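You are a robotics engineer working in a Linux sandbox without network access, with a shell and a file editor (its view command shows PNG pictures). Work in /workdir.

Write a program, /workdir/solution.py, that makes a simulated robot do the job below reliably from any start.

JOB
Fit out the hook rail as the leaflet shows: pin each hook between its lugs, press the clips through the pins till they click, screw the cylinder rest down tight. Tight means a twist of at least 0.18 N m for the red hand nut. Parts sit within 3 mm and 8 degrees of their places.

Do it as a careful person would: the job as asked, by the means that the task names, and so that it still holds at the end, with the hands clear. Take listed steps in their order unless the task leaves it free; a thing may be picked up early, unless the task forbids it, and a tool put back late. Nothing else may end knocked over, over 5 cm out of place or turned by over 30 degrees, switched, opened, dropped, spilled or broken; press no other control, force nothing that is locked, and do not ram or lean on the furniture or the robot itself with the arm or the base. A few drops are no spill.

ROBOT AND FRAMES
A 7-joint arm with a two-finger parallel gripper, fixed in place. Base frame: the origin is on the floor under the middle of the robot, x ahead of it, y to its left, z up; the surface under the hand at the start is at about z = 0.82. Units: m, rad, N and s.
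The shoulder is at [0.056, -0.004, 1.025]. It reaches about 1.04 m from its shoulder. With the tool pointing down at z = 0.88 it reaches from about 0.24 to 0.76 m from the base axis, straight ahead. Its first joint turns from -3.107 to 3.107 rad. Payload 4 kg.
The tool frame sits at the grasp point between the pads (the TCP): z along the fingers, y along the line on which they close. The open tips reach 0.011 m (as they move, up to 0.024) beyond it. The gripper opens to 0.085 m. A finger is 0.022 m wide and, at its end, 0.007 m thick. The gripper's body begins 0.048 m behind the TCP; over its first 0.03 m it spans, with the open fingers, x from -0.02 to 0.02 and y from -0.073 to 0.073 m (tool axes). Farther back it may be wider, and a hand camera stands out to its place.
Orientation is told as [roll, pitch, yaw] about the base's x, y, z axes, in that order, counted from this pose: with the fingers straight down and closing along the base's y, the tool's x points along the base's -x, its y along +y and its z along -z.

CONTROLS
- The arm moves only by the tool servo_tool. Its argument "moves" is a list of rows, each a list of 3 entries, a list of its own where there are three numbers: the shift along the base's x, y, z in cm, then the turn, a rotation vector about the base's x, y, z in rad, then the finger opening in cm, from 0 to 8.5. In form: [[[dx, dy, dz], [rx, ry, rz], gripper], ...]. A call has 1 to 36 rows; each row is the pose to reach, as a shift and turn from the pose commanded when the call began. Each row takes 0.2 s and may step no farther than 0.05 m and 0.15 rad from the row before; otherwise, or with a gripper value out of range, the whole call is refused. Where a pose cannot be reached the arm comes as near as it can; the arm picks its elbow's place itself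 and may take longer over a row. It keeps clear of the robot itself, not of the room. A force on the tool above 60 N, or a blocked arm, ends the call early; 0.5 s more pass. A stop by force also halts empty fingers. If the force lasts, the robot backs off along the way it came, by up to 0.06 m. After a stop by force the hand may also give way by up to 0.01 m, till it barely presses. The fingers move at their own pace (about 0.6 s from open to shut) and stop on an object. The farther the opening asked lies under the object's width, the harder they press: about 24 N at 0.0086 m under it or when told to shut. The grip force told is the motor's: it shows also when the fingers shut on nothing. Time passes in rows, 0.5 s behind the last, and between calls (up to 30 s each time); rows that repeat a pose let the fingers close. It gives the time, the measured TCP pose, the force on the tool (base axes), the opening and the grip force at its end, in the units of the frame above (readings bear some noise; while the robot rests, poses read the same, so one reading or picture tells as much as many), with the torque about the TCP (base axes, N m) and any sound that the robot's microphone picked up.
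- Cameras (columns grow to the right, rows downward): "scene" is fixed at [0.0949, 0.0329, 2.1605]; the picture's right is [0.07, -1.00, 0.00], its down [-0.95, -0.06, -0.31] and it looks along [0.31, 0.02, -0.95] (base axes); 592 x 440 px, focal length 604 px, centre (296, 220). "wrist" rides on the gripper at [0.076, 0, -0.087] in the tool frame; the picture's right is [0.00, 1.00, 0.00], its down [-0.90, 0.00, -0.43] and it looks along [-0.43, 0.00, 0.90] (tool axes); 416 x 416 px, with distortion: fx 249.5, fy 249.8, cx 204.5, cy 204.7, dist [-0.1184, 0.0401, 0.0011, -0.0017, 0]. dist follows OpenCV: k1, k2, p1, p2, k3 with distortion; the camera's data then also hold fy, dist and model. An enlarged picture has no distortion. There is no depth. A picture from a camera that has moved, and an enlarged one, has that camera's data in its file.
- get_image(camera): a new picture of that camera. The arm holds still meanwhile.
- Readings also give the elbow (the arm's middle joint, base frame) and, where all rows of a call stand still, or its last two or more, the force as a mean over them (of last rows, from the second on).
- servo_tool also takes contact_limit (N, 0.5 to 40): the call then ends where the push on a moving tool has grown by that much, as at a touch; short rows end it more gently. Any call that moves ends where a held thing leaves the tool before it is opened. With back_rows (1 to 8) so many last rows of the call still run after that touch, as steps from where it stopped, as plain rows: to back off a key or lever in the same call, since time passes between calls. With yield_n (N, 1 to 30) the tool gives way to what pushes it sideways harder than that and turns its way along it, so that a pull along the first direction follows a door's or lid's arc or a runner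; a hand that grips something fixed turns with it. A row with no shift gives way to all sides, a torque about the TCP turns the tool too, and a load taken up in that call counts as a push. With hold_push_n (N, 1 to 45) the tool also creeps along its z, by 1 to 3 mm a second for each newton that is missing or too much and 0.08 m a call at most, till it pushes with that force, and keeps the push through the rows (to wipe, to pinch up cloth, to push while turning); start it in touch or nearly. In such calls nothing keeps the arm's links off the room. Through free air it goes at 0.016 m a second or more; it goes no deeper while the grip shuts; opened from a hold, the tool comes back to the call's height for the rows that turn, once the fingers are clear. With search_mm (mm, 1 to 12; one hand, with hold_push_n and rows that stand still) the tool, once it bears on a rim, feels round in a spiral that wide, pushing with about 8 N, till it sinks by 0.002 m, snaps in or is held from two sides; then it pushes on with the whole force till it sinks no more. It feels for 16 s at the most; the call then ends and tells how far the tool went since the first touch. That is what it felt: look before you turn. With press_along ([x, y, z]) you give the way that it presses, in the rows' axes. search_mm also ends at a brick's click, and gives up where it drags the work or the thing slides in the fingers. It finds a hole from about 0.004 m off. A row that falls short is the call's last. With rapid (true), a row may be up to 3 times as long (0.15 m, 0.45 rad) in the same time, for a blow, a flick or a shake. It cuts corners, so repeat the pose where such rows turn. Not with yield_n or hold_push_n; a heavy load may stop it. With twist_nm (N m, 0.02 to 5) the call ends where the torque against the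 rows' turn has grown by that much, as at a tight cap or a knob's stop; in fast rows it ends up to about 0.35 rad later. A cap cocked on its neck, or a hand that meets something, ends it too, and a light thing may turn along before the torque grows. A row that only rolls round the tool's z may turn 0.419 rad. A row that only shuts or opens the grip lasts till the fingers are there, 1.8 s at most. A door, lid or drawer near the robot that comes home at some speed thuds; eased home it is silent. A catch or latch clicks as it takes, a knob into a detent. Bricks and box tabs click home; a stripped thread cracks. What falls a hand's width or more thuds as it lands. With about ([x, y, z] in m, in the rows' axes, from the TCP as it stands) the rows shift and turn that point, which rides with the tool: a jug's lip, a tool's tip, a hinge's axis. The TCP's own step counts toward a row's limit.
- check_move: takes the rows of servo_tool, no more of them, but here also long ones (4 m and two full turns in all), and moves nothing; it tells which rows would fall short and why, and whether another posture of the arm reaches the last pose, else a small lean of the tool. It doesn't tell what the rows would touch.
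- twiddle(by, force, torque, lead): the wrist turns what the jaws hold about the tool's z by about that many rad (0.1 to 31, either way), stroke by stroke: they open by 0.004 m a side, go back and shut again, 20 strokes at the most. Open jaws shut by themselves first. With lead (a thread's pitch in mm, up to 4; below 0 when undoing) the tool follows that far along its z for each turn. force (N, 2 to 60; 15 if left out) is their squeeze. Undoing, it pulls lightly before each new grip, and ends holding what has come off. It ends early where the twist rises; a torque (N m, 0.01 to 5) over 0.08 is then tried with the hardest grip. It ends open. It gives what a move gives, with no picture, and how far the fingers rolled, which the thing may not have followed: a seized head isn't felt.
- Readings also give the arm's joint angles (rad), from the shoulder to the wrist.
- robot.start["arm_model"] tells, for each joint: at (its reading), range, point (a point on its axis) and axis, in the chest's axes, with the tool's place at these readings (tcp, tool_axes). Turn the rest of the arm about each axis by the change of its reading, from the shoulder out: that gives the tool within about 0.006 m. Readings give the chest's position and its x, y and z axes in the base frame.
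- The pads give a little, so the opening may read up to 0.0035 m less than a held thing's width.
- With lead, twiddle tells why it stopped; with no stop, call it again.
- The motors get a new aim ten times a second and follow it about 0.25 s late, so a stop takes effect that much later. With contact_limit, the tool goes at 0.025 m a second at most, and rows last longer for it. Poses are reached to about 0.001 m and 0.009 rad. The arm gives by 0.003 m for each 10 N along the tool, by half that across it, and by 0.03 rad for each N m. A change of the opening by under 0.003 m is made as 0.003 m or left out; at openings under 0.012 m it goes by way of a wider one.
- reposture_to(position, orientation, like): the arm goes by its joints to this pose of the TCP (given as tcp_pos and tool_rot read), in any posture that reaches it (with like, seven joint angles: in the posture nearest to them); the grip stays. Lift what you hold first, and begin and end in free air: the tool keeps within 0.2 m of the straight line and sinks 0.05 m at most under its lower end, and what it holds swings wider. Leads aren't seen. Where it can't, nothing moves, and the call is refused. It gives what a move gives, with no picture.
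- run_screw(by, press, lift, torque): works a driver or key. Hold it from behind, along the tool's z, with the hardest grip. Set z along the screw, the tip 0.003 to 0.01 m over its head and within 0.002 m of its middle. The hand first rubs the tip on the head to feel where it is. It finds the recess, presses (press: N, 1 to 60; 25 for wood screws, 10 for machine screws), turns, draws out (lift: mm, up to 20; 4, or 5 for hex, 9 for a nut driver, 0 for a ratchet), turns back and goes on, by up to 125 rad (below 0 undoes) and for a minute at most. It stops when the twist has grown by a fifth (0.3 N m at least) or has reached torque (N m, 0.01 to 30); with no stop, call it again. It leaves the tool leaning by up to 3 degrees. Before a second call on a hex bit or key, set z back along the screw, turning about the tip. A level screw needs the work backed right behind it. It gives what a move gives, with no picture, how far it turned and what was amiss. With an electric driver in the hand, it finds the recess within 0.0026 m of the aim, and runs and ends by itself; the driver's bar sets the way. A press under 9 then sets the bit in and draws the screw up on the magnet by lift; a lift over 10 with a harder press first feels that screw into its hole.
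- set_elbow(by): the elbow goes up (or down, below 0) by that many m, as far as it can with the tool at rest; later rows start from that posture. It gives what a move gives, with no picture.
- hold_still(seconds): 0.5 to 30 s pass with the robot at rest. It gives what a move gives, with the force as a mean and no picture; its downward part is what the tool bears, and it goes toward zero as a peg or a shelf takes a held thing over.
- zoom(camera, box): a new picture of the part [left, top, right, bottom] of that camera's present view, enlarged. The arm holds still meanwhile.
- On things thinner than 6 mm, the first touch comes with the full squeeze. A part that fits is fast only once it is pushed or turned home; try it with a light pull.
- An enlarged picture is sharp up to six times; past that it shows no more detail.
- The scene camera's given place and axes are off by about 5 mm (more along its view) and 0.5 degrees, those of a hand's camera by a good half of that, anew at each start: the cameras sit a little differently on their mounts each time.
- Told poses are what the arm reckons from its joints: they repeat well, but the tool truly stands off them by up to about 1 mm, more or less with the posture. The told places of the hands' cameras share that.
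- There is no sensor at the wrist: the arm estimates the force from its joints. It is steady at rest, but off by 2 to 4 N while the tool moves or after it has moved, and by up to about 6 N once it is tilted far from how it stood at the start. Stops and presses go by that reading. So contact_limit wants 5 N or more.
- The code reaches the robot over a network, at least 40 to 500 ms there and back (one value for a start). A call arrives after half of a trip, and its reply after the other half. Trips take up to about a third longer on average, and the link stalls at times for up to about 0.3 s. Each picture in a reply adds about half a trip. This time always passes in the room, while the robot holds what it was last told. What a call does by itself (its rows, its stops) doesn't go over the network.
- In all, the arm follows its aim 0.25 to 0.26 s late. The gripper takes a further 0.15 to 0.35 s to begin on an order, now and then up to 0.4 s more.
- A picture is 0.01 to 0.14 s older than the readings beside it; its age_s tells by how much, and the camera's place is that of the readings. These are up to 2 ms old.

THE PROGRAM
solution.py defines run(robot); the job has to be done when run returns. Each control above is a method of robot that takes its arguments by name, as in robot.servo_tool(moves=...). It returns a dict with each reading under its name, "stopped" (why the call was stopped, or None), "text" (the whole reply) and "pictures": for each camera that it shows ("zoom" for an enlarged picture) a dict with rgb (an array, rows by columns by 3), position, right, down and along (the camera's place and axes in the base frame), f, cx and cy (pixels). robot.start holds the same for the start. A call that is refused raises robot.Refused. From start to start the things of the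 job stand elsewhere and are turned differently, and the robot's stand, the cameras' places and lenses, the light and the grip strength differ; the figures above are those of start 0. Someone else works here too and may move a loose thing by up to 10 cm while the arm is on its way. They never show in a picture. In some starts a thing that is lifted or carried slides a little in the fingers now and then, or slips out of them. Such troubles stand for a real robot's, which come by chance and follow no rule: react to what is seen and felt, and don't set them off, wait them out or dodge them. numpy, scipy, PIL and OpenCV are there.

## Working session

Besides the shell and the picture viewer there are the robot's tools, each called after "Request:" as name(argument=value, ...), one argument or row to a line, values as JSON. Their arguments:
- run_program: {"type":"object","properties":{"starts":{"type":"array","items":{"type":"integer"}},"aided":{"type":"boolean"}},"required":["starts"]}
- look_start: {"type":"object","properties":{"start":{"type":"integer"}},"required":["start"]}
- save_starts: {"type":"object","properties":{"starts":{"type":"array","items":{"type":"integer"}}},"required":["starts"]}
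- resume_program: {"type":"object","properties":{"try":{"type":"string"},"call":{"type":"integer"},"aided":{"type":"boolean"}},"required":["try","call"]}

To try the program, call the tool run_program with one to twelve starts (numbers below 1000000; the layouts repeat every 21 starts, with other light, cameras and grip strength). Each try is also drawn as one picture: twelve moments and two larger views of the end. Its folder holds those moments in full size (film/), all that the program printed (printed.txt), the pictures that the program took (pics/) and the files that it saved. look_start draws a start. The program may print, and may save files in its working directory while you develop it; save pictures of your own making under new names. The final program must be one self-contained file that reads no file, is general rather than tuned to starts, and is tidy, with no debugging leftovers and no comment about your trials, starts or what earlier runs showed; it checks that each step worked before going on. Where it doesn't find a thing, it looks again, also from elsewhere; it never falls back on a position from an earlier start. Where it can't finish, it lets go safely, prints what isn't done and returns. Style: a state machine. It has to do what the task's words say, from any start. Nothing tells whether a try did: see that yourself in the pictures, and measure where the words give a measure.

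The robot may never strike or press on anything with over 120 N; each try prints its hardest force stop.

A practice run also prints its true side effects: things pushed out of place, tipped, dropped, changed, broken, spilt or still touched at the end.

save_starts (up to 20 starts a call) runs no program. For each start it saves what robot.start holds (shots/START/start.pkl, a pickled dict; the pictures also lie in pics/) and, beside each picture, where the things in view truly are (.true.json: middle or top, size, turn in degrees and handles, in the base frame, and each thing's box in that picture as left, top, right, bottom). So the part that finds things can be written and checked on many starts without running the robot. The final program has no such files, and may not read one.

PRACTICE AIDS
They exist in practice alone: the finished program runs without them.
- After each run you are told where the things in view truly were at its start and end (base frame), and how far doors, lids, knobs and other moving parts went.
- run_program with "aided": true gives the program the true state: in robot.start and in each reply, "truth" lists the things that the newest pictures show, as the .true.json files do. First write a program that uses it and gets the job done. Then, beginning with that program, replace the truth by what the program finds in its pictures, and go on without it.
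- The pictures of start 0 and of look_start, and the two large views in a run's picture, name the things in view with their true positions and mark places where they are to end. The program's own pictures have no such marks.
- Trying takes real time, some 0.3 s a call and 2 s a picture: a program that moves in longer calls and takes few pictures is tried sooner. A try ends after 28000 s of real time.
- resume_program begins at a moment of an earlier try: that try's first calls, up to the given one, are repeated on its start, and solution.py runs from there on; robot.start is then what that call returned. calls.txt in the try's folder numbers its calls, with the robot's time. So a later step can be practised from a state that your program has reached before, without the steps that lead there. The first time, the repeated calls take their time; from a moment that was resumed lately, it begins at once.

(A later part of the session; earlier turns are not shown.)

```bash
cd /workdir; cat dev/e_place.py
```

```text
# ---------------------------------------------------------------- the workplace

FLAT = spread(4, 4, 1, 0.2, 0.2, 3)
SEEN = 0.42
OVERVIEW = 0.17


def angle_between(a, b):
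    return np.arccos(np.clip(unit(a) @ unit(b), -1, 1))


class Workplace(Arm):
    """The arm together with what it knows of the table: where things are, and how to get about among them."""

    def __init__(self, robot):
        super().__init__(robot)
        flip = turn(Z * np.pi)
        self.rail, self.leaflet = Thing("hook rail", RAIL, STEEL), Thing("leaflet", LEAFLET, PAPER)
        self.blocks = [Thing("hook block", HOOK_BLOCK, WOOD), Thing("pin block", PIN_BLOCK, WOOD)]
        pockets = [mm(x, 0, 20.6) @ way for x in POCKETS for way in (np.eye(4), flip)]
        cradles = [mm(x, 0, 22.8) @ turn(Z * way * DEG) @ mm(-20.4) for x in CRADLES for way in (90, -90)]
        slots = [mm(55, y, 7.9) @ way @ mm(y=-3) for y in SLOTS for way in (np.eye(4), flip)]
        sides = [turn(Y * pitch * DEG) for pitch in (90, -90)]
        self.hooks = [Thing(name, shape, None, [lying(shape, pitch) for pitch in (0, 90, -90)], [[np.eye(4)], sides], self.blocks[0], pockets)
                      for name, shape in (("cylinder hook", CYLINDER_HOOK), ("hose hook", HOSE_HOOK))]
        flat, on_head = lying(PIN, 2.5), lying(PIN, -90)
        self.pins = [Thing(f"{side} pin", PIN, None, [flat, on_head], [[flat], [on_head]], self.blocks[1], cradles)
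                     for side in ("left", "right")]
        self.clips = [Thing(f"{side} clip", CLIP, GOLD, [lying(CLIP, 90), lying(CLIP, -90)], [[], sides], self.blocks[1], slots)
                      for side in ("left", "right")]
        self.rest = Thing("cylinder rest", REST, STEEL, rests=[[np.eye(4)], [turn(X * 90 * DEG)]])
        self.nut = Thing("hand nut", NUT, RED, [lying(NUT, roll=roll) for roll in (0, 90, 63, 180)],
                         [[np.eye(4)], [turn(X * 90 * DEG) @ turn(Z * a * DEG) for a in range(0, 360, 60)]])
        self.loose = [*self.blocks, self.rest, self.nut, *self.hooks, *self.clips, *self.pins]
        self.held, self.hold, self.album = None, None, []

    def around(self, *but):
        return [t for t in [self.rail, self.leaflet, *self.loose] if t.pose is not None and t is not self.held and t not in but]

    def solids(self, point, *but):
        """What may hide a point from the camera."""
        near = [t for t in self.around(self.leaflet, *but) if np.linalg.norm(t.centre - point) < t.shape.model.radius + 0.1]
        carried = [(self.held.shape.model, self.pose @ self.hold)] if self.held not in (None, *but) else []
        return [(t.shape.model, t.pose) for t in near] + carried

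    # ------------------------------------------------------------ getting about

    def room(self, obstacles, T, floor=None):
        """How far the hand, and what it holds, keep from everything at a tool pose."""
        room = obstacles.clearance(hand_shape(round(self.opening)), T, floor)
        return min(room, obstacles.clearance(self.held.shape, T @ self.hold, floor)) if self.held else room

    def route(self, goal):
        """Legs to a pose: straight, or else up, across and down; None if there is no way.

        Long legs pass above the height of all loose things, since someone may have moved them. A leg is a pose
        and whether the wrist may turn the long way round to it.
        """
        start, obstacles = self.pose, Obstacles(self.around())
        leave, arrive = (min(self.room(obstacles, T) - 1 * MM, 6 * MM) for T in (start, goal))
        most = max(1, self.kinematics.strain(start) + 0.1, self.kinematics.strain(goal) + 0.1)
        tops = [apply(t.pose, t.shape.model.points)[:, 2].max() if t.pose is not None else TABLE + t.shape.model.radius * 2
                for t in self.loose if not t.fitted and t is not self.held and t not in self.blocks]
        floor = min(max([TABLE + 25 * MM, *tops]), TABLE + 0.1)

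        def free(A, B, margin, floor=None, turning=False):
            poses = between(A, B, 12 * MM, 0.08, self.extra_turn(A, B, goal) if turning else 0.0)
            return (all(self.kinematics.strain(T) < most for T in poses[::3])
                    and all(self.room(obstacles, T, floor) > margin for T in poses))

        def gate(T, level, margin, wide):
            """A pose in the open, at a level or above, from which the way to T is free."""
            ways = self.kinematics.bearing(T[:3, 3]) + np.array([180, 135, -135, 90, -90, 45, -45, 0]) * DEG
            for distance, way in [(0, 0), *product((0.02, 0.045, 0.08, 0.13), ways)]:
                P = shift(distance * np.cos(way), distance * np.sin(way), max(level - T[2, 3], 0)) @ T
                if self.kinematics.strain(P) < most and self.room(obstacles, P, floor) > wide + 1 * MM and free(P, T, margin):
                    return P
            return None

        def upright(T, radius):
            return shift(*(unit(T[:3, 3] * (1, 1, 0)) * radius + Z * T[2, 3])) @ turn(Z * twist(T @ DOWN)) @ DOWN

        near = np.linalg.norm(offset(start, goal) / spread(60, 60, 60, 30, 30, 30)) < 1 and not self.extra_turn(start, goal)
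        if free(start, goal, min(leave, arrive)) if near else free(start, goal, 12 * MM, floor, True):
            return [(goal, not near)]
        for wide, level in product((12 * MM, 5 * MM), min(start[2, 3], goal[2, 3]) + np.arange(0.02, 0.36, 0.025)):
            A = gate(start, level, leave, wide)
            B = None if A is None else gate(goal, level, arrive, wide)
            if B is None:
                continue
            for across in [[(B, True)]] + [[(upright(A, r), False), (upright(B, r), True), (B, False)] for r in (0.54, 0.62, 0.47)]:
                if all(free(P, Q, wide, floor, turning) for (P, _), (Q, turning) in zip([(A, False)] + across, across)):
                    return [(A, False), *across, (goal, False)]
        return None

    def take(self, legs):
        if legs is None:
            raise Trouble("there is no free way for the hand")
        for k, (T, turning) in enumerate(legs, 1):
            if abs(self.reading["joint angles"][2]) > 0.9:
                self.call("set_elbow", by=0.4)
            if np.linalg.norm(offset(self.pose, T) / spread(1.5, 1.5, 1.5, 1, 1, 1)) > 1 or (turning and len(legs) > 1):
                self.move(T, 0.03 if k == len(legs) > 1 else 0.045, legs[-1][0] if turning else None)

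    def travel(self, goal, legs=None):
        """Goes to a pose; where the arm falls short, it tries once more from the plain posture."""
        try:
            self.take(legs or self.route(goal))
        except OutOfReach:
            self.unwind()
            self.take(self.route(goal))

    def stand_at(self, poses):
        """Goes with open fingers to the first of the poses that is free and within reach; tells if there was one."""
        obstacles = Obstacles(self.around())
        fine = (T for T in poses if self.kinematics.strain(T) < 1 and abs(self.kinematics.joints(T)[6]) < 2.9
                and obstacles.clearance(hand_shape(85), T) > 12 * MM)
        for T in islice(fine, 6):
            legs = self.route(T)
            if legs is None:
                continue
            try:
                self.travel(T, legs)
            except OutOfReach:
                continue
            if self.order < 85:
                self.grip(85)
            return True
        return False

    def look_down_on(self, point, slant=0.0):
        """A picture of the table round a point, from high above."""
        point = np.r_[point[:2], TABLE]
        if self.stand_at(looking_at(point, self.kinematics.bearing(point) + side * DEG, slant + lean * DEG, distance)
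                         for lean in (0, -12, 12, -24, 24) for side in (0, 60, -60) for distance in (0.42, 0.36, 0.31)):
            return self.view(point, OVERVIEW)
        return None

    def look_at(self, points, side, lean, half, thing, distance=0.21, unlike=()):
        """A close picture of points of a thing, from about the given side and lean and unlike other views; or None."""
        centre = (points.min(0) + points.max(0)) / 2
        solids = self.solids(centre, thing)

        def sight(side, lean):
            return np.array([np.cos(side) * np.sin(lean), np.sin(side) * np.sin(lean), np.cos(lean)])

        options = []
        for s in side + np.arange(12) * 30 * DEG:
            for slope in np.array([0, 25, 45]) * DEG:
                eye = centre + sight(s, slope) * distance
                hidden = np.any([m.hides(apply(inv(T), eye), apply(inv(T), points)) for m, T in solids] + [0 * points[:, 0]], 0)
                cost = 2 * hidden.mean() + angle_between(sight(s, slope), sight(side, lean)) + 0.1 * abs(wrap(s - side))
                cost += 2 * any(angle_between(eye - centre, v.eye - centre) < 35 * DEG for v in unlike)
                for farther in (0, 0.06):
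                    T = looking_at(centre, s, slope, distance + farther)
                    options.append((cost + 4 * farther + 0.6 * self.kinematics.strain(T), T))
        return self.view(centre, half) if self.stand_at(T for _, T in sorted(options, key=lambda option: option[0])) else None

    # ------------------------------------------------------------ the rail, and the camera on its mount

    def see_pads(self):
        """Finds roughly how the camera sits on its mount, from the pads of the open fingers."""
        self.grip(85)
        views = [self.view(apply(self.pose, np.array([2, side * 45.5, -6]) * MM), 24 * MM) for side in (-1, 1)]
        for view in views:
            view.occluders = []
        fit = Fit(views, OPEN_PADS, views[0].tool, covariance(spread(3, 3, 3, 0.4, 0.4, 0.4), CAMERA), starts=300)
        if fit.quality < SEEN:
            raise Trouble("the fingers were not made out in the picture")
        self.mount = inv(CAMERA) @ inv(fit.pose) @ views[0].pose
        return fit

    def see_rail(self, view):
        """Looks for the rail, with its front to the robot, and for the leaflet behind it."""
        for _, guess in search(view, RAIL.model, np.eye(4), STEEL, covered(view, []), 4):
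            if guess[:2, 1] @ guess[:2, 3] > 0:
                fit = max((Fit([view], RAIL.model, guess @ mm(x), spread(12, 4, 1, 0.1, 0.1, 1.5), starts=60)
                           for x in range(-60, 61, 20)), key=lambda f: f.quality)
                if fit.quality > 0.55:
                    self.rail.pose = fit.pose
                    break
        else:
            return False
        for _, guess in search(view, LEAFLET.model, np.eye(4), PAPER, covered(view, [(RAIL.model, self.rail.pose)])):
            if guess[:2, 1] @ self.rail.pose[:2, 1] > 0.8:
                fit = Fit([view], LEAFLET.model, guess, spread(20, 8, 1, 0.3, 0.1, 2.5))
                if fit.quality > 0.55:
                    self.leaflet.pose = fit.pose
                    return True
        return False

    def measure_rail(self, pads):
        """Looks at the rail from all round, and solves for its pose together with the camera's mount."""
        sightings = []
        for x, side, lean, distance, half in [(0, 90, 0, 0.36, 0.18), (-1, 180, 45, 0.2, 0.06), (-1, 60, 0, 0.2, 0.06),
                                              (1, 120, 25, 0.2, 0.06), (1, 0, 45, 0.2, 0.06), (0, -60, 45, 0.22, 0.07)]:
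            spot = apply(self.rail.pose, np.array([[x * LUG_CENTRE, 0, PIN_LEVEL]]) * MM)
            view = self.look_at(spot, heading(self.rail.pose) + side * DEG, lean * DEG, half, self.rail, distance)
            frame = inv(self.rail.pose) @ shift(*spot[0])
            fit = view and Fit([view], RAIL.model, self.rail.pose, covariance(spread(2, 2, 2.5, 0.6, 0.6, 0.6), frame))
            if fit and fit.quality > SEEN:
                sightings.append((view, fit))
        if len(sightings) < 4:
            raise Trouble("the rail was not made out from close by")
        slack = covariance(spread(0.2, 0.2, 0.2, 0.02, 0.02, 0.02))

        def misfit(d):
            mount, rail = self.mount @ nudge(d[:6]), self.rail.pose @ nudge(d[6:])
            pairs = [(fit, inv(view.pose) @ fit.pose, inv(view.told @ mount) @ rail) for view, fit in sightings]
            pairs.append((pads, inv(CAMERA @ self.mount), inv(CAMERA @ mount)))
            return np.concatenate([np.linalg.solve(np.linalg.cholesky(fit.covariance + slack), offset(seen, due))
                                   for fit, seen, due in pairs])

        d = least_squares(misfit, np.zeros(12), x_scale=MM, loss="soft_l1", f_scale=2).x
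        self.mount, self.rail.pose = self.mount @ nudge(d[:6]), self.rail.pose @ nudge(d[6:])

    # ------------------------------------------------------------ the loose things

    def review(self, view, wanted=None):
        """Checks the loose things in a picture from above, and looks in it for those that are missing."""
        for thing in self.loose:
            if thing.fitted:
                continue
            if thing.pose is not None and self.gone(view, thing):
                for other in self.loose:
                    if other.holder is thing and not other.fitted and self.at_home(other):
                        other.lose()
                thing.lose()
            if thing.pose is None:
                thing.pose = self.spot(view, thing, thing is wanted)

    def at_home(self, thing):
        return thing.pose is not None and thing.holder is not None and thing.holder.pose is not None and any(
            np.linalg.norm(offset(thing.holder.pose @ home, thing.pose)[:3]) < 6 * MM for home in thing.homes)

    def gone(self, view, thing):
        """Whether the picture shows the place of a thing, and the thing is not there."""
        points = apply(thing.pose, thing.shape.model.points)
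        if self.at_home(thing) or view.inside(view.project(points), 8).mean() < 0.7:
            return False
        fit = Fit([view], thing.shape.model, thing.pose, FLAT / 3, self.solids(thing.centre, thing), 10, 1)
        return fit.count > 15 and fit.quality < (0.3 if thing.shape is PIN else SEEN)

    def spot(self, view, thing, thorough):
        """Where a picture from above seems to show a thing, if anywhere."""
        model, holder, rod = thing.shape.model, thing.holder, thing.shape is PIN
        homes = [holder.pose @ home for home in thing.homes] if holder and holder.pose is not None else []
        rivals = [t.centre for t in self.around(thing) if t.shape is thing.shape or (thing in self.hooks and t in self.hooks)]

        def new(T):
            centre = apply(T, model.centre)
            return (all(np.linalg.norm(centre - c) > (12 * MM if rod else 25 * MM) for c in rivals)
                    and all(np.linalg.norm(offset(miss, T) / spread(8, 8, 12, 60, 60, 60)) > 1 for miss in thing.misses)
                    and view.inside(view.project(centre), 10) and 0.25 < np.linalg.norm(centre[:2]) < 1)

        def settled(T):
            """A pose at the table's level, moved into a home or on to a block's base if the sight line meets one."""
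            ray = unit(apply(T, model.centre) - view.eye)
            blocks = Obstacles([block for block in self.blocks if block.pose is not None])
            raised = shift(*(ray / ray[2] * min(blocks.first_hit(view.eye, ray)[2] - TABLE, BLOCK_BASE * MM))) @ T
            return next((H for H in homes if np.linalg.norm(offset(H, T) / spread(9, 9, 40, 30, 30, 15)) < 1), raised)

        def best(guesses, sigma, least):
            fits = [(score, Fit([view], model, T, sigma, self.solids(T[:3, 3], thing), 30, 2)) for score, T in guesses if new(T)]
            fits = [(fit.quality + score / 2, fit.pose) for score, fit in fits if fit.quality > least]
            return max(fits, key=lambda pair: pair[0])[1] if fits else None

        pose = best([(0, T) for T in homes], FLAT / 3, 0.56 if rod else 0)
        if pose is None and (thorough or rod or not holder):
            hidden = covered(view, [(t.shape.model, t.pose) for t in self.around(*self.blocks, thing)])
            found = [g for lie in thing.lies for g in search(view, model, lie, thing.finish, hidden, 4)]
            found = [(score, settled(T)) for score, T in found if score > (0.55 if thorough else 0.72)]
            pose = best(found, FLAT, SEEN if thorough or not rod else 0.5)
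        return pose

    def stations(self):
        """Points over which the camera covers the table round the rail."""
        spots = [(0, -70), (-290, -60), (290, -60), (0, -270), (-290, -270), (290, -270), (330, 170), (-330, 170),
                 (-540, -100), (540, -100)]
        return [apply(self.rail.pose, np.array([x, y, 0]) * MM) for x, y in spots]

    def inspect(self, thing):
        """Measures a thing from two sides, starting from where it is thought to be; tells whether it was there."""
        model, views = thing.shape.model, []
        first = heading(thing.pose) + np.pi
        second = min((first + k * np.pi / 2 for k in (-1, 1)), key=lambda s: abs(wrap(s - self.kinematics.bearing(thing.centre))))
        for side, lean, least in ((first, 45 * DEG, SEEN - 0.05), (second, 25 * DEG, SEEN)):
            points = apply(thing.pose, model.points[np.linspace(0, len(model.points) - 1, 30).astype(int)])
            views.append(self.look_at(points, side, lean, model.radius + 9 * MM, thing, unlike=views))
            if views[-1] is None or (thing in self.hooks and self.tell_hooks_apart(thing, views) is not thing):
                return False
            if not self.refit(thing, views, spread(3, 3, 4, 3, 4, 4), least):
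                return False
        return True

    def measure_blocks(self):
        for block in self.blocks:
            view = block.pose is not None and self.look_down_on(block.centre)
            if view and not self.refit(block, [view], FLAT):
                self.review(view)

    def tell_hooks_apart(self, thing, views):
        """Which hook is at the place of one, since they look alike from above; puts a mix-up right."""
        others, sigma = self.solids(thing.centre, *self.hooks), spread(3, 3, 4, 3, 4, 4)
        fits = [(Fit(views, hook.shape.model, thing.pose @ turn(way), covariance(sigma, shift(*hook.shape.model.centre)), others), hook)
                for hook in self.hooks if hook is thing or not hook.fitted for way in (0 * Z, np.pi * Z)]
        fit, hook = max(fits, key=lambda pair: pair[0].quality)
        if fit.quality < 0.55:
            return None
        thing.pose = hook.pose
        hook.pose = fit.pose
        return hook

    def refit(self, thing, views, sigma, least=SEEN):
        """Fits a thing anew to the views; a pin may be rolled any way round, unless its flat is on the rail's key."""
        model, others = thing.shape.model, self.solids(thing.centre, thing)
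        middle = shift(*(model.centre * (X if thing.shape is PIN else 1)))
        fit = Fit(views, model, thing.pose, covariance(sigma, middle), others)
        x, y, z = apply(inv(self.rail.pose), fit.pose[:3, 3]) / MM
        if thing.shape is PIN and sigma[3] > 2 * DEG and not (abs(x) < 122 and np.hypot(y, z - PIN_LEVEL) < 3):
            rolls = [Fit(views, model, fit.pose @ turn(X * roll * DEG), covariance(spread(1.5, 1.5, 2, 10, 3, 2), middle), others, 40, 2)
                     for roll in range(0, 360, 30)]
            fit = Fit(views, model, max(rolls, key=lambda f: f.quality).pose, covariance(spread(1, 1, 1, 6, 2, 2), middle), others)
        if fit.quality > least:
            thing.pose = fit.pose
        return fit.quality > least

    def still_there(self, thing):
        """A last look before a grasp; tells whether the thing is where it was, and sets its pose right."""
        model = thing.shape.model
        view = self.view(thing.centre, model.radius + 9 * MM)
        if not self.refit(thing, [view], spread(0.5, 0.5, 0.4, 0.7, 0.7, 0.7)):
            return False
        level = inv(thing.pose) @ shift(*thing.centre)
        here, moved_ = (Fit([view], model, thing.pose, covariance(sigma, level), self.solids(thing.centre, thing))
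                        for sigma in (spread(0.3, 0.3, 0.3, 0.3, 0.3, 0.3), spread(6, 6, 0.3, 0.3, 0.3, 8)))
        return moved_.quality < here.quality + 0.1

    def discern(self, thing, point):
        """Looks at a point from three sides for a thing in any attitude; tells whether it is there."""
        thing.pose, model, views = None, thing.shape.model, []
        probe = point + np.array([Z, X, -X, Y, -Y]) * 10 * MM
        for side, lean in ((0, 0), (70, 45), (-70, 45)):
            side = self.kinematics.bearing(point) + np.pi + side * DEG
            views.append(self.look_at(probe, side, lean * DEG, 1.5 * model.radius + 20 * MM, thing, 0.23, views))
            if views[-1] is None:
                return False
            explain(views[-1], self.solids(point))
        thing.pose = self.best_attitude(thing, views, point)
        return thing.pose is not None

    def best_attitude(self, thing, views, point):
        model, others = thing.shape.model, self.solids(point)
        step = model.radius / MM / 14
        wide, narrow = (covariance(spread(*[step * k] * 3, *[7 * k] * 3), shift(*model.centre)) for k in (1, 0.4))

        def merit(fit):
            return (fit.quality - 0.3) * fit.count

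        guesses = attitudes(views, model, point)
        guesses += attitudes(views, model, apply(guesses[0], model.centre))
        fits = [Fit(views, model, T, wide, others, 30, 2) for T in guesses]
        fits = [Fit(views, model, fit.pose, narrow, others) for fit in sorted(fits, key=merit)[-8:]]
        fits = [fit for fit in fits if fit.quality > SEEN + 0.05 and lowest(thing.shape, fit.pose) > TABLE - 5 * MM]
        return max(fits, key=merit).pose if fits else None

    def keep_picture(self, view):
        """Keeps a picture from above, with what was where, to tell later what has changed in it."""
        self.album.append((self.pose, view, {thing: thing.pose for thing in self.loose}))

    def changes(self, page, thing):
        """Takes a kept picture anew, and lists the points where something unknown of the thing's size has come."""
        pose, earlier, then = page
        if not self.stand_at([pose]):
            return []
        view = self.view(earlier.target, OVERVIEW)
        self.review(view)
        moved_ = [(t.shape.model, T) for t in self.loose for T in (then[t], t.pose) if T is not None and t is not thing
                  and (then[t] is None or t.pose is None or np.linalg.norm(offset(then[t], t.pose) / spread(5, 5, 5, 9, 9, 9)) > 1)]
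        hidden = cv2.dilate(covered(view, moved_).astype(np.uint8), np.ones((7, 7), np.uint8)) > 0
        obstacles = Obstacles(self.around(thing))
        return [obstacles.first_hit(view.eye, view.ray(pixel)) - view.ray(pixel) * 10 * MM
                for _, pixel in new_edges(view, earlier, hidden, thing.shape.model.radius)]

    def confirm(self, thing, doubt=False):
        """Whether a thing is where it is thought to be, lying that way or (the only test in doubt) any way."""
        centre = thing.centre
        if not doubt and self.inspect(thing):
            return True
        if thing.pose is not None and np.linalg.norm(thing.centre - centre) > 25 * MM and self.inspect(thing):
            return True
        return self.discern(thing, centre) and self.inspect(thing)

    def locate(self, thing, doubt):
        """Finds a thing for certain: where it was, else where something has changed, else anywhere on the table."""
        if thing.pose is not None:
            view = self.look_down_on(thing.centre)
            if view:
                self.review(view)
            if thing.pose is not None and self.confirm(thing, doubt):
                return
        thing.lose()
        near, tried = self.rail.centre if thing.last_seen is None else thing.last_seen, []
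        pages = [] if thing.last_seen is None else self.album
        for page in sorted(pages, key=lambda page: np.linalg.norm(page[1].target - near)):
            for point in sorted(self.changes(page, thing), key=lambda point: np.linalg.norm(point - near)):
                if all(np.linalg.norm(point - p) > 20 * MM for p in tried):
                    tried.append(point)
                    if self.discern(thing, point) and self.inspect(thing):
                        return
        thing.misses = []
        for spot in sorted(self.stations(), key=lambda spot: np.linalg.norm(spot - near)):
            for _ in range(2):
                thing.lose()
                view = self.look_down_on(spot)
                if view:
                    self.review(view, thing)
                if thing.pose is None:
                    break
                thing.misses.append(thing.pose)
                if self.confirm(thing, doubt):
                    return
        thing.lose()
        thing.last_seen = near
        raise Trouble(f"the {thing.name} was not found")
```

```bash
cd /workdir; cat dev/dbg.py; cat tmp/x.py; cat tmp/ed.py; cat tmp/lg.sh; cat tmp/off.py
```

```text
# ======== dev only
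import time,pickle,sys,os,warnings
warnings.filterwarnings("ignore",message="Gimbal")
np.set_printoptions(precision=2,suppress=True,linewidth=200); U=spread(1,1,1,1,1,1)
import signal
CAP=300
_T0=time.time()
def _alarm(*a): raise SystemError('watchdog alarm')
try: signal.signal(signal.SIGALRM,_alarm); signal.alarm(3300)
except Exception as e: print('no alarm',e)
_LOG=open('log.txt','w',buffering=1); _N=[0]; _ARM=[None,None]; _FITS=[]; _VIEWS=[]; _HUNTS=[]
def note(*a): print(f"[{_N[0]}]",*a,file=_LOG)
def fmt(T): return np.r_[T[:3,3]*1000,Rotation.from_matrix(T[:3,:3]).as_euler('xyz',degrees=True)].round(2)
_NAMES={id(v.model):k for k,v in list(globals().items()) if isinstance(v,Shape)}; _NAMES[id(OPEN_PADS)]='PADS'
_fi=Fit.__init__
def _f(self,views,model,guess,prior,*a,**k):
    _fi(self,views,model,guess,prior,*a,**k); n=_NAMES.get(id(model)); _FITS.append(([v.n for v in views],n,guess,self.pose,self.quality))
    if sys._getframe(1).f_code.co_name not in ('see_hold','explain','best_attitude','<listcomp>','<genexpr>','spot','gone','tell_hooks_apart','measure_rail') and (not a or len(a)<3):
        note('  fit',n,[v.n for v in views],round(self.quality,2),self.count,'d',offset(guess,self.pose)/U)
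Fit.__init__=_f
_vw=Arm.view
def _v(self,*a):
    _N[0]+=1; v=_vw(self,*a); v.n=_N[0]; v.opening=self.opening; _VIEWS.append({k:x for k,x in v.__dict__.items() if k not in('tone','occluders','explained')}); _ARM[0]=self; return v
Arm.view=_v
_cl=Arm.call
def _c(self,name,**k):
    if time.time()-_T0>1500 or _N[0]>(RESUME[1]+CAP if 'RESUME' in globals() else 1200): raise SystemError('watchdog')
    _N[0]+=1; q0=np.array(self.reading['joint angles']); s=_cl(self,name,**k); r=self.reading
    if name=='set_elbow': return s
    if s and 'out of reach' in s: note('  joints',q0,'->',np.array(r['joint angles']),'model',self.kinematics.joints(self.pose))
    ex={q:r[q] for q in r if q not in ('t','tcp_pos','tool_rot','force','torque','opening','finger_force','joint angles','elbow','chest position','chest axes','text','pictures','stopped','truth','mean force','stops so far') and 'joints allow' not in q and 'stopped in' not in q}
    if s or ex or name=='twiddle' or np.linalg.norm(self.force)>5: note('  call',name,{q:x for q,x in k.items() if q!='moves'},'stop:',s and s.replace('the force on the tool changed by as much as was asked','touch').replace('stopped in ',''),ex,'F',self.force,'M',np.array(r['torque']),'w',round(self.opening,1))
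    return s
Arm.call=_c
_tv=Workplace.travel
def _t(self,goal,legs=None):
    _tv(self,goal,legs); q=np.array(self.reading['joint angles']); e=self.kinematics.joints(goal)
    if abs(q[2])>1.3: note('  swivel q',q,'model',e)
Workplace.travel=_t
def dump():
    pickle.dump(dict(views=_VIEWS,fits=_FITS,hunts=_HUNTS),open('data.pkl','wb'))

_SN={}
def _snap(j,name):
    th=[j.rail,j.leaflet,*j.loose]
    _SN.setdefault(_N[0],pickle.dumps(dict(state=name,things=[(t.pose,t.last_seen,t.fitted) for t in th],fast=[s.fast for s in j.steps],step=j.steps.index(j.step) if j.step else None,held=j.held is not None,
       reading={k:j.reading[k] for k in ('tcp_pos','tool_rot','opening','joint angles')},grasp=j.grasp and j.grasp.__dict__,goal=j.goal and j.goal.__dict__,attempts=[s.attempts for s in j.steps],rest={k:getattr(j,k) for k in 'owed bias mount order hold back gap daring straight_on setbacks surveyed'.split()})))
    pickle.dump(_SN,open('snaps.pkl','wb'))
def _wrap(name):
    f=getattr(Job,name)
    def g(self,*a,**k):
        t=time.time(); p=self.step.part if self.step else None
        note('==',name,p.name if p else '','t',round(self.reading['t'])); _snap(self,name)
        try: r=f(self,*a,**k)
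        except Trouble as e: note('!! TROUBLE',e); raise
        if name=='judge': note('  seat miss',offset(self.seat(self.step).pose,p.pose)/U if np.linalg.norm(offset(self.seat(self.step).pose,p.pose)[:3])<.05 else fmt(p.pose),'fitted',p.fitted)
        if name=='survey': pickle.dump([(P,{k:x for k,x in v.__dict__.items() if k!='occluders'},list(d.values())) for P,v,d in self.album],open('album.pkl','wb'))
        if name=='judge' and 'RESUME' in globals() and p.fitted and p is _ARM[1]: return None
        if name=='survey': note('  mount',offset(np.eye(4),self.mount)/U,'rail',fmt(self.rail.pose),'missing',[t.name for t in self.loose if t.pose is None])
        return r
    g.__name__=name; setattr(Job,name,g)
for _n in 'survey find check judge pick drag carry push_on set_down press tighten recover put_aside look_back finish'.split(): _wrap(_n)
_bg=Job.best_grasp
def _b(self,pose,goals,*a,**k):
    t=time.time(); r=_bg(self,pose,goals,*a,**k)
    if r and not a: note('  grasp',r[0].args,'gap',round(r[1]),'slant',round(slant_of(self.part.pose@r[0].tool)/DEG),round(time.time()-t,1),'s')
    return r
Job.best_grasp=_b
_gi=Grasp.__init__
def _g(self,*a,**k): _gi(self,*a,**k); self.args=[np.round(x,1).tolist() for x in a]+list(k.items())
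Grasp.__init__=_g
_cr=Job.creep
def _c2(self,end,*a):
    r=_cr(self,end,*a)
    if self.held and self.goal and sys._getframe(1).f_code.co_name=='slide_in': note('  part vs goal',offset(self.goal.pose,self.pose@self.hold)/U)
    return r
Job.creep=_c2
_sh=Job.see_hold
def _s(self):
    h=self.hold; v=_sh(self); c=shift(*apply(h,self.grasp.point)); note('  hold change (tool axes)',offset(c,self.hold@inv(h)@c)/U,'w',round(self.opening,1),'grip',self.reading['finger_force'],'q',round(max(f[4] for f in _FITS[-80:] if f[0]==_FITS[-1][0]),2)); return v
Job.see_hold=_s
_ba=Workplace.best_attitude
def _ba2(self,thing,views,point):
    t=time.time(); n=len(_FITS); r=_ba(self,thing,views,point); _HUNTS.append(dict(thing=thing.name,views=[v.n for v in views],point=point,poses=[t.pose for t in [self.rail,self.leaflet,*self.loose]],result=r))
    note('  discern',thing.name,[v.n for v in views],(point*1000).round(),'q',sorted([round(f[4],2) for f in _FITS[-8:]])[::-1][:4],None if r is None else fmt(r),round(time.time()-t,1),'s'); return r
Workplace.best_attitude=_ba2
_ne=new_edges
def new_edges(view,earlier,hidden,size):
    r=_ne(view,earlier,hidden,size); _HUNTS.append(dict(view=view.n,earlier=earlier.n,hidden=hidden,size=size)); note('  changes',view.n,'vs',earlier.n,[(round(l*1000),p.tolist()) for l,p in r]); return r
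for _n in ('feel_round','unwind'):
    def _w(self,*a,_f=getattr(Job,_n),_n=_n): note('  >>',_n,np.array(self.reading['joint angles']) if _n=='unwind' else ''); return _f(self,*a)
    setattr(Job,_n,_w)
_cg=Job.choose_goal
def _cg2(self,e):
    o=self.goal; r=_cg(self,e)
    if r and not self.goal.final: note('  goal cost',self.goal.cost)
    return r
Job.choose_goal=_cg2
_run=run
def run(robot):
    try:
        if 'RESUME' in globals():
            import json; robot.start['pictures']['wrist']=dict(json.load(open(RESUME[0]+'/pics/000_wrist.json')),rgb=cv2.imread(RESUME[0]+'/pics/000_wrist.png'))
            d=pickle.loads(pickle.load(open(RESUME[0]+'/snaps.pkl','rb'))[RESUME[1]]); j=Job(robot); j.__dict__.update(d['rest']); _N[0]=RESUME[1]
            for t,(t.pose,t.last_seen,t.fitted) in zip([j.rail,j.leaflet,*j.loose],d['things']): pass
            for s,s.fast in zip(j.steps,d['fast']): pass
            j.step=j.steps[d['step']] if d['step'] is not None else None; j.held=j.part if d['held'] else None
            for k,C in (('grasp',Grasp),('goal',Goal)):
                if d[k]: o=C.__new__(C); o.__dict__.update(d[k]); setattr(j,k,o)
            if j.step and j.part.pose is not None: j.goals=j.list_goals()
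            _ARM[1]=j.step and j.part
            if os.path.exists(RESUME[0]+'/album.pkl'):
                for P,vd,ps in pickle.load(open(RESUME[0]+'/album.pkl','rb')):
                    v=View.__new__(View); v.__dict__.update(vd); v.occluders=[]; j.album.append((P,v,dict(zip(j.loose,ps))))
            if d['grasp']: j.grasp.__dict__.setdefault('pinch',False)
            first=[getattr(j,d['state'])]; real=j.survey; j.survey=lambda: first.pop() if first else real
            if 'EXPERIMENT' in globals(): EXPERIMENT(j)
            else: j.run()
        else: _run(robot)
    finally:
        import resource; note('peak MB',resource.getrusage(resource.RUSAGE_SELF).ru_maxrss//1024,'cpu',round(time.process_time())); dump()

def truth(j):
    r=j.robot.get_image(camera='wrist'); c=j.part.centre
    return [(t['name'][-4],(apply(inv(j.rail.pose),np.array(t['centre']))*1000).round(1).tolist(),t['yaw'],t['tilt']) for t in r['truth'] if np.linalg.norm(np.array(t['centre'])-c)<0.04 and t['name'][-4:] in('clip',' pin')]
def unsnap(j):
    g=Grasp((0,9.45,37.8),21.3,0,180,0,-7,8,15); T=j.part.pose@g.tool
    j.grip(33); j.travel(T@mm(z=-30)); j.aim(T@mm(z=-25),T[:3,2],np.zeros(3),0.4); j.creep(T,8,3); j.grip(0); j.heard=''
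    for k in range(8):
        j.follow([shift(z=2.5*MM)@j.pose])
        if j.heard: break
    print('  pull',j.heard,k,j.force.round(1)); j.creep(j.seat(j.step).pose@g.tool,5); j.ease(); j.grip(33); j.glide([j.pose@mm(z=-30)]); j.inspect(j.part)
def straddle(j,w,dy,side=3,lean=7,top=30):
    seat=j.seat(j.step).pose; R=seat[:3,:3]
    g=Grasp((0,9.45+dy,37.8),w,0,180,0,-lean,side,-np.sqrt(10.6**2-(w/2)**2)-1.3)
    T=seat@g.tool; print('straddle',w,dy,side,'from',(offset(seat,j.part.pose)/U).round(1))
    S=shift(*(apply(j.part.pose,np.array([0,9.45,37.8])*MM)-apply(seat,g.point))*(1,1,0))@T
    j.grip(w); j.travel(shift(z=0.03)@S); j.aim(shift(z=0.008)@S,-Z,np.zeros(3),0.4); j.glide([shift(z=0.001)@S]); j.heard=''; f0=j.force@R; last=f0
    for k in range(20):
        miss=T[:3,3]-j.pose[:3,3]
        if j.heard or j.force[2]>top: print(' ',k,(-miss@R/MM).round(1),(last-f0).round(1),(j.force@R-f0).round(1),round(j.opening,1),j.heard,truth(j)); break
        last=j.force@R
        j.follow([shift(miss[0],miss[1],-2*MM)@j.pose])
    if not j.heard:
        for d in ((0,2),(0,2),(0,2),(2,-3),(-2,0),(-2,0),(2,-3),(0,-2)):
            j.follow([shift(*(R@np.r_[d,0]*MM))@j.pose]); print('   rock',d,((j.pose[:3,3]-T[:3,3])@R/MM).round(1),(j.force@R-f0).round(1),j.heard,truth(j))
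            if j.heard: break
    h=j.heard; j.ease(); j.glide([shift(z=0.02)@j.pose]);  j.inspect(j.part); return h
def EXPERIMENT(j):
    global CAP; CAP=900
    for a in ((12,-2.5,5,10),(15,-1.5),(15,0),(15,-3),(17,-1.5),(12,-1.5),(15,1.5),(15,-1.5,5,10)):
        if straddle(j,*a): unsnap(j)
def sub(f,*pairs):
    f='/workdir/dev/'+f; s=open(f).read()
    for a,b in zip(pairs[::2],pairs[1::2]):
        assert s.count(a)==1,(f,a,s.count(a))
        s=s.replace(a,b)
    open(f,'w').write(s)
def cut(f,a,b,new):
    f='/workdir/dev/'+f; s=open(f).read(); assert s.count(a)==1,(a,s.count(a)); i=s.index(a); j=s.index(b,i) if b else len(s); open(f,'w').write(s[:i]+new+s[j:])
#!/bin/sh
# lg.sh RUN FROM TO [width]
d=$(ls -d /workdir/runs/$1 | tail -1); head -3000 $d/log.txt | grep -v "${V:-  fit \|== judge\|== check\|== set_down\|== carry\|== pick\|== recover}" | awk -F'[][]' -v a=$2 -v b=$3 '$2>=a && $2<=b' | sed 's/  */ /g; s/(tool axes) //; s/call servo_tool //; s/contact_limit/cl/; s/stop: None {} //; s/np.float64//g; s/ M \[[^]]*\]//' | cut -c1-${4:-130}
# offline: j=load(run,call)
exec(open('/workdir/tmp/plan0.py').read())
def load(run,call):
    d0=sorted(glob.glob(f'/workdir/runs/{run}*'))[-1]; n=int(d0.split('start')[-1])
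    j=job(n if os.path.exists(f'/workdir/shots/{n}') else n%21); d=pickle.loads(pickle.load(open(d0+'/snaps.pkl','rb'))[call]); j.__dict__.update(d['rest'])
    for t,(t.pose,t.last_seen,t.fitted) in zip([j.rail,j.leaflet,*j.loose],d['things']): pass
    for s,s.fast in zip(j.steps,d['fast']): pass
    j.step=j.steps[d['step']] if d['step'] is not None else None; j.held=j.part if d['held'] else None
    for k,C in (('grasp',Grasp),('goal',Goal)):
        if d[k]: o=C.__new__(C); o.__dict__.update(d[k]); setattr(j,k,o)
    if 'reading' in d: j.reading=d['reading']
    else:
        v=[v for v in pickle.load(open(d0+'/data.pkl','rb'))['views'] if v['n']<=call][-1]; T=v['tool']; j.bias=np.zeros(3)
        j.reading={'tcp_pos':T[:3,3],'tool_rot':Rotation.from_matrix((T@DOWN)[:3,:3]).as_euler('xyz'),'opening':v['opening']*MM,'joint angles':j.kinematics.joints(T)}
    if j.step and j.part.pose is not None: j.goals=j.list_goals()
    return j
```

```bash
cd /workdir; cat dev/b_models.py; ls runs | tail -20
```

```text
# ---------------------------------------------------------------- the kit and the hand (mm)
# Rail: origin on the table under the stud, x to the right, y to the back. Hooks: origin in the eye, x along
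# its hole, open toward -y. Pin: origin under the head, x toward the tip, the flat toward -z. Clip: origin at
# the straight leg's end, the wavy leg toward +y. Rest and nut: origin at the foot of the hole.

TABLE = 0.82
RAIL_TOP, PIN_LEVEL, STUD_TOP = 66.0, 79.0, 82.9
RAIL_END, SHELF_SIDE, SHELF_FRONT = 168.9, 19.9, -35.7
LUG_CENTRE, LUG_GAP, LUG_OUTER = 104.9, 6.95, 11.05
PIN_LENGTH, HEAD_LENGTH, HEAD_RADIUS, HEAD_FLAT, SHANK_RADIUS, CROSS_HOLE = 42.75, 9.8, 11.0, 6.95, 5.0, 30.75
REST_THICKNESS, NUT_HEIGHT = 3.9, 20.0


class Shape:
    """A model to find in pictures, and boxes (x0, x1, y0, y1, z0, z1, optionally a pose) to keep clear of."""

    def __init__(self, faces, boxes):
        self.model = Model(faces)
        limits = np.array([b[:6] for b in boxes], float).reshape(-1, 3, 2) * MM
        self.halves = np.abs(limits[..., 1] - limits[..., 0]) / 2
        self.boxes = np.array([(b[6] if len(b) > 6 else np.eye(4)) @ shift(*c) for b, c in zip(boxes, limits.mean(2))])


def both_sides(boxes):
    return [*boxes, *((-b[1], -b[0], *b[2:]) for b in boxes)]


def rail_shape():
    top, c, gap, outer = RAIL_TOP, LUG_CENTRE, LUG_GAP, LUG_OUTER
    plate = [(-14.45, top), (16.55, top), (16.55, 91), (-6.1, 91), (-11.45, 88.6), (-14.45, 83.1)]
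    hole = [arc(0, PIN_LEVEL, 5.55)]
    blocks = [(c - gap, c + gap, 13.55, 16.55, top, 90.99), (15.85, 19.55, -13.75, 13.75, top, 69.05),
              (135.9, 167.6, -49.7, 49.7, 0, 11.5), (135.8, 165.2, 16.2, 28.75, 11.5, 57.5),
              (135.8, 165.2, -28.75, -16.2, 11.5, 57.5)]
    half = prism(plate, 0, c - outer, c - gap, hole) + prism(plate, 0, c + gap, c + outer, hole)
    half += prism([(top, c + outer), (71.45, c + outer), (71.45, 124), (top, 131)], 1, -11, 11)
    half += [f for b in blocks for f in box(*b)]
    shelf = (-SHELF_SIDE, SHELF_SIDE, SHELF_FRONT, -16.35, 62.9, 65.65)
    tube = (arc(13.75, 63.05, 2.95, 0, 90, 4) + arc(-13.75, 63.05, 2.95, 90, 180, 4)
            + arc(-13.75, 37.05, 2.95, 180, 270, 4) + arc(13.75, 37.05, 2.95, 270, 360, 4))
    faces = (half + moved(half, mirror=True) + prism(tube, 0, -RAIL_END, RAIL_END) + box(*shelf)
             + lathe([(top, 4.03), (STUD_TOP - 1.4, 4.03), (STUD_TOP, 2.9)], 2))
    blocks += [(c - outer, c - gap, -14.5, 16.6, top, 91), (c + gap, c + outer, -14.5, 16.6, top, 91),
               (c + outer, 124, -11, 11, top, 71.5), (124, 128, -11, 11, top, 70),
               (136, 167, -17, 17, 0, 35), (147, 156, -44, 44, 11, 15)]
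    return Shape(faces, both_sides(blocks) + [shelf, (-RAIL_END, RAIL_END, -16.7, 16.7, 34, top), (-4, 4, -4, 4, top, STUD_TOP)])


def hook_shape(stem, strap, boxes):
    eye = [(stem + 4, 13), (9, 13), (13, 9), (13, -13), (-13, -13), (-13, 9), (-9, 13), (stem, 13)]
    return Shape(prism(eye + strap, 0, -6, 6, [arc(0, 0, 5.5)]), [(-6, 6, *b) for b in [(-13, 13, -13, 13), *boxes]])


def pin_shape():
    cut = np.degrees(np.arcsin(HEAD_FLAT / HEAD_RADIUS))
    faces = prism(arc(0, 0, HEAD_RADIUS, -cut, 180 + cut, 22), 0, -HEAD_LENGTH, 0)
    faces += lathe([(0, SHANK_RADIUS), (39, SHANK_RADIUS), (PIN_LENGTH, 3.1)], 0)
    ring = np.array(arc(CROSS_HOLE, 0, 2.25, n=12))
    mouth = np.c_[ring, np.sqrt(SHANK_RADIUS ** 2 - ring[:, 1] ** 2) + 0.05]
    faces += skin([mouth - (0, 0, 0.02), mouth]) + skin([mouth * (1, 1, -1), (mouth - (0, 0, 0.02)) * (1, 1, -1)])
    return Shape(faces, [(-HEAD_LENGTH, 0, -10.5, 10.5, -HEAD_FLAT, 10), (0, PIN_LENGTH, -4.5, 4.5, -4.5, 4.5)])


CLIP_PATH = [(0, 0.4), (0, 37.8), *arc(9.45, 37.8, 9.45, 165, -45, 11), (10.6, 26.3), (3.4, 20.2), (6.0, 14.6), (6.4, 10.9),
             (4.8, 6.8), (7.8, 0.4)]


def rest_shape():
    plate = [(-15, -32.4), (15, -32.4), (15, 11), (11, 15), (-11, 15), (-15, 11)]
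    band = arc(0, -182.4, 150, 66.3, 113.7, 17) + arc(0, -182.4, 147, 113.7, 66.3, 17)
    pieces = [(-12.6, 12.6, 146.6, 150, 0, 16, mm(y=-182.4) @ turn(Z * a * DEG)) for a in (-19, -9.5, 0, 9.5, 19)]
    return Shape(prism(plate, 2, 0, REST_THICKNESS, [arc(0, 0, 4.2)]) + prism(band, 2, 0, 15.9),
                 [(-15, 15, -32.4, 15, 0, REST_THICKNESS), *pieces])


def nut_shape():
    t = np.arange(48) * np.pi / 24
    lobes = 14.15 + np.cos(6 * t)
    rings = [np.c_[(lobes - d) * np.cos(t), (lobes - d) * np.sin(t), np.full(48, z)]
             for d, z in [(1.7, 8.2), (0.5, 8.7), (0, 9.9), (0, 18.3), (0.5, 19.5), (1.7, NUT_HEIGHT)]]
    faces = skin(rings) + lathe([(0, 8.3), (8.2, 8.3)], 2)
    faces += prism(arc(0, 0, 5.4), 2, NUT_HEIGHT, NUT_HEIGHT + 0.05, [arc(0, 0, 4.25)])
    return Shape(faces, [(-8, 8, -8, 8, 0, 8), *((-8, 8, -13.3, 13.3, 8, NUT_HEIGHT, turn(Z * a * DEG)) for a in (0, 60, 120))])


BLOCK_BASE, POCKETS = 7.3, (33.0, -33.0)
CRADLES, SLOTS = (-55.0, 0.0), (-25.0, 31.0)


def pocket(x, y, outer, inner, low, high):
    """Faces and boxes of four walls round a point, given by their outer and inner half sizes."""
    (a, b), (c, d) = outer, inner
    faces = moved(prism(rectangle(-a, a, -b, b), 2, low, high, [rectangle(-c, c, -d, d)]), x, y)
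    walls = [(c, a, -b, b), (-a, -c, -b, b), (-a, a, d, b), (-a, a, -b, -d)]
    return faces, [(*wall, low, high, mm(x, y)) for wall in walls]


def hook_block_shape():
    base = (-64.85, 64.85, -31.9, 31.9, 0, 7)
    faces, boxes = box(*base), [base]
    for x in POCKETS:
        sides, walls = pocket(x, 0, (14.8, 20), (7.3, 14.3), 7, 17.1)
        faces, boxes = faces + sides, boxes + walls
    return Shape(faces, boxes)


def pin_block_shape():
    base = (-84.9, 84.9, -54.9, 54.9, 0, BLOCK_BASE)
    faces, boxes = box(*base), [base]
    fork = [(7.3, -11.9), (23.7, -11.9), (23.7, -5.7), (17.7, -5.7), (17.7, 5.7), (23.7, 5.7), (23.7, 11.9), (7.3, 11.9)]
    for x in CRADLES:
        boxes += [(x - 11.7, x + 11.7, -30.2, -21.2, 7.3, 16)]
        faces += box(*boxes[-1])
        for y in (-12.2, 13.8):
            faces += moved(prism(fork, 1, y - 2.9, y + 2.9), x)
            boxes += [(x - 11.9, x + 11.9, y - 2.9, y + 2.9, 7.3, 23.7)]
    for y in SLOTS:
        sides, walls = pocket(55, y, (10, 12), (1.9, 5.7), 7.3, 24.6)
        faces, boxes = faces + sides, boxes + walls
    return Shape(faces, boxes)


RAIL = rail_shape()
SHEET = turn(X * 60 * DEG)
LEAFLET = Shape([(apply(SHEET, loop) + (0, 0, 5), apply(SHEET, normal)) for loop, normal in box(-210, 210, 0, 297, -3, 0)],
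                [(-215, 215, -2, 305, -60, 8, SHEET), (-215, 215, 20, 200, 0, 20)])
CYLINDER_HOOK = hook_shape(1, arc(-12.95, 59.9, 13.95, 0, 180, 9) + [(-26.9, 44), (-30.9, 44)]
                           + arc(-12.95, 59.9, 17.95, 180, 0, 9), [(1, 5, 13, 60), (-31, -27, 44, 60), (-31, 5, 60, 78)])
HOSE_HOOK = hook_shape(2, arc(-4, 29.85, 6, 0, 90, 4) + arc(-18, 45.9, 10.05, 270, 180, 4) + [(-28.05, 61.85), (-24, 61.85)]
                       + arc(-18, 45.9, 6, 180, 270, 4) + arc(-4, 29.85, 10, 90, 0, 4),
                       [(2, 6, 13, 36), (-26, 4, 35, 41), (-28, -24, 40, 62)])
PIN = pin_shape()
CLIP = Shape(wire(CLIP_PATH, 1.19), [(-1.2, 1.2, -1.2, 9, -0.5, 26), (-1.2, 1.2, -1.2, 19.9, 26, 48.5)])
REST, NUT = rest_shape(), nut_shape()
HOOK_BLOCK, PIN_BLOCK = hook_block_shape(), pin_block_shape()

CAMERA = mm(76.2, 0, -86.0) @ turn(Z * 90 * DEG) @ turn(X * -25.5 * DEG)


def reach_of_tips(opening):
    """How far the finger tips reach beyond the TCP at an opening (both in mm)."""
    return np.sqrt(57.15 ** 2 - (opening / 2 - 4.9) ** 2) - 32.2


OPEN_PADS = Model([f for a, b, tip in [(42.63, 44.1, 8.1), (44.1, 49.25, 8.11)] for y in ((a, b), (-b, -a))
                   for f in box(-10.9, 10.9, *y, -25.6, tip)])


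@lru_cache(maxsize=None)
def hand_shape(opening):
    """The hand in the tool frame at an opening in mm. The pads look 3.5 mm shorter than they reach."""
    w, tip = opening / 2, reach_of_tips(opening)

    def fingers(end):
        one = [(-11, 11, w, w + 6.6, tip - 37.5, end), (-8, 8, w + 6.6, w + 13.7, tip - 40.5, tip - 6.5),
               (-19.5, 19.5, min(w, 6 + w / 2), w + 15, -80, tip - 39.5), (-14, 14, w + 6, w + 35, tip - 63.5, tip - 38.5),
               (-14, 14, 20, 73, -95, tip - 61.5)]
        return one + [(*b[:2], -b[3], -b[2], *b[4:]) for b in one] + [(-20, 20, -40, 40, -78, -48)]

    behind = [(-38, 38, -42, 42, -135, -76), (38, 107, -18, 18, -127, -71), (-59, -38, -20, 20, -135, -78),
              (-42, 88, -48, 48, -200, -126), (-50, 50, -50, 50, -330, -200)]
    return Shape([f for b in fingers(tip - 3.5) for f in box(*b)], fingers(tip) + behind)
039_start8
040_start10
040_start11
040_start12
040_start13
040_start7
040_start9
041_start12
042_start12
042_start14
042_start15
042_start16
042_start17
042_start18
043_start16
044_start16
045_start16
046_start16
047_start16
048_start16
```

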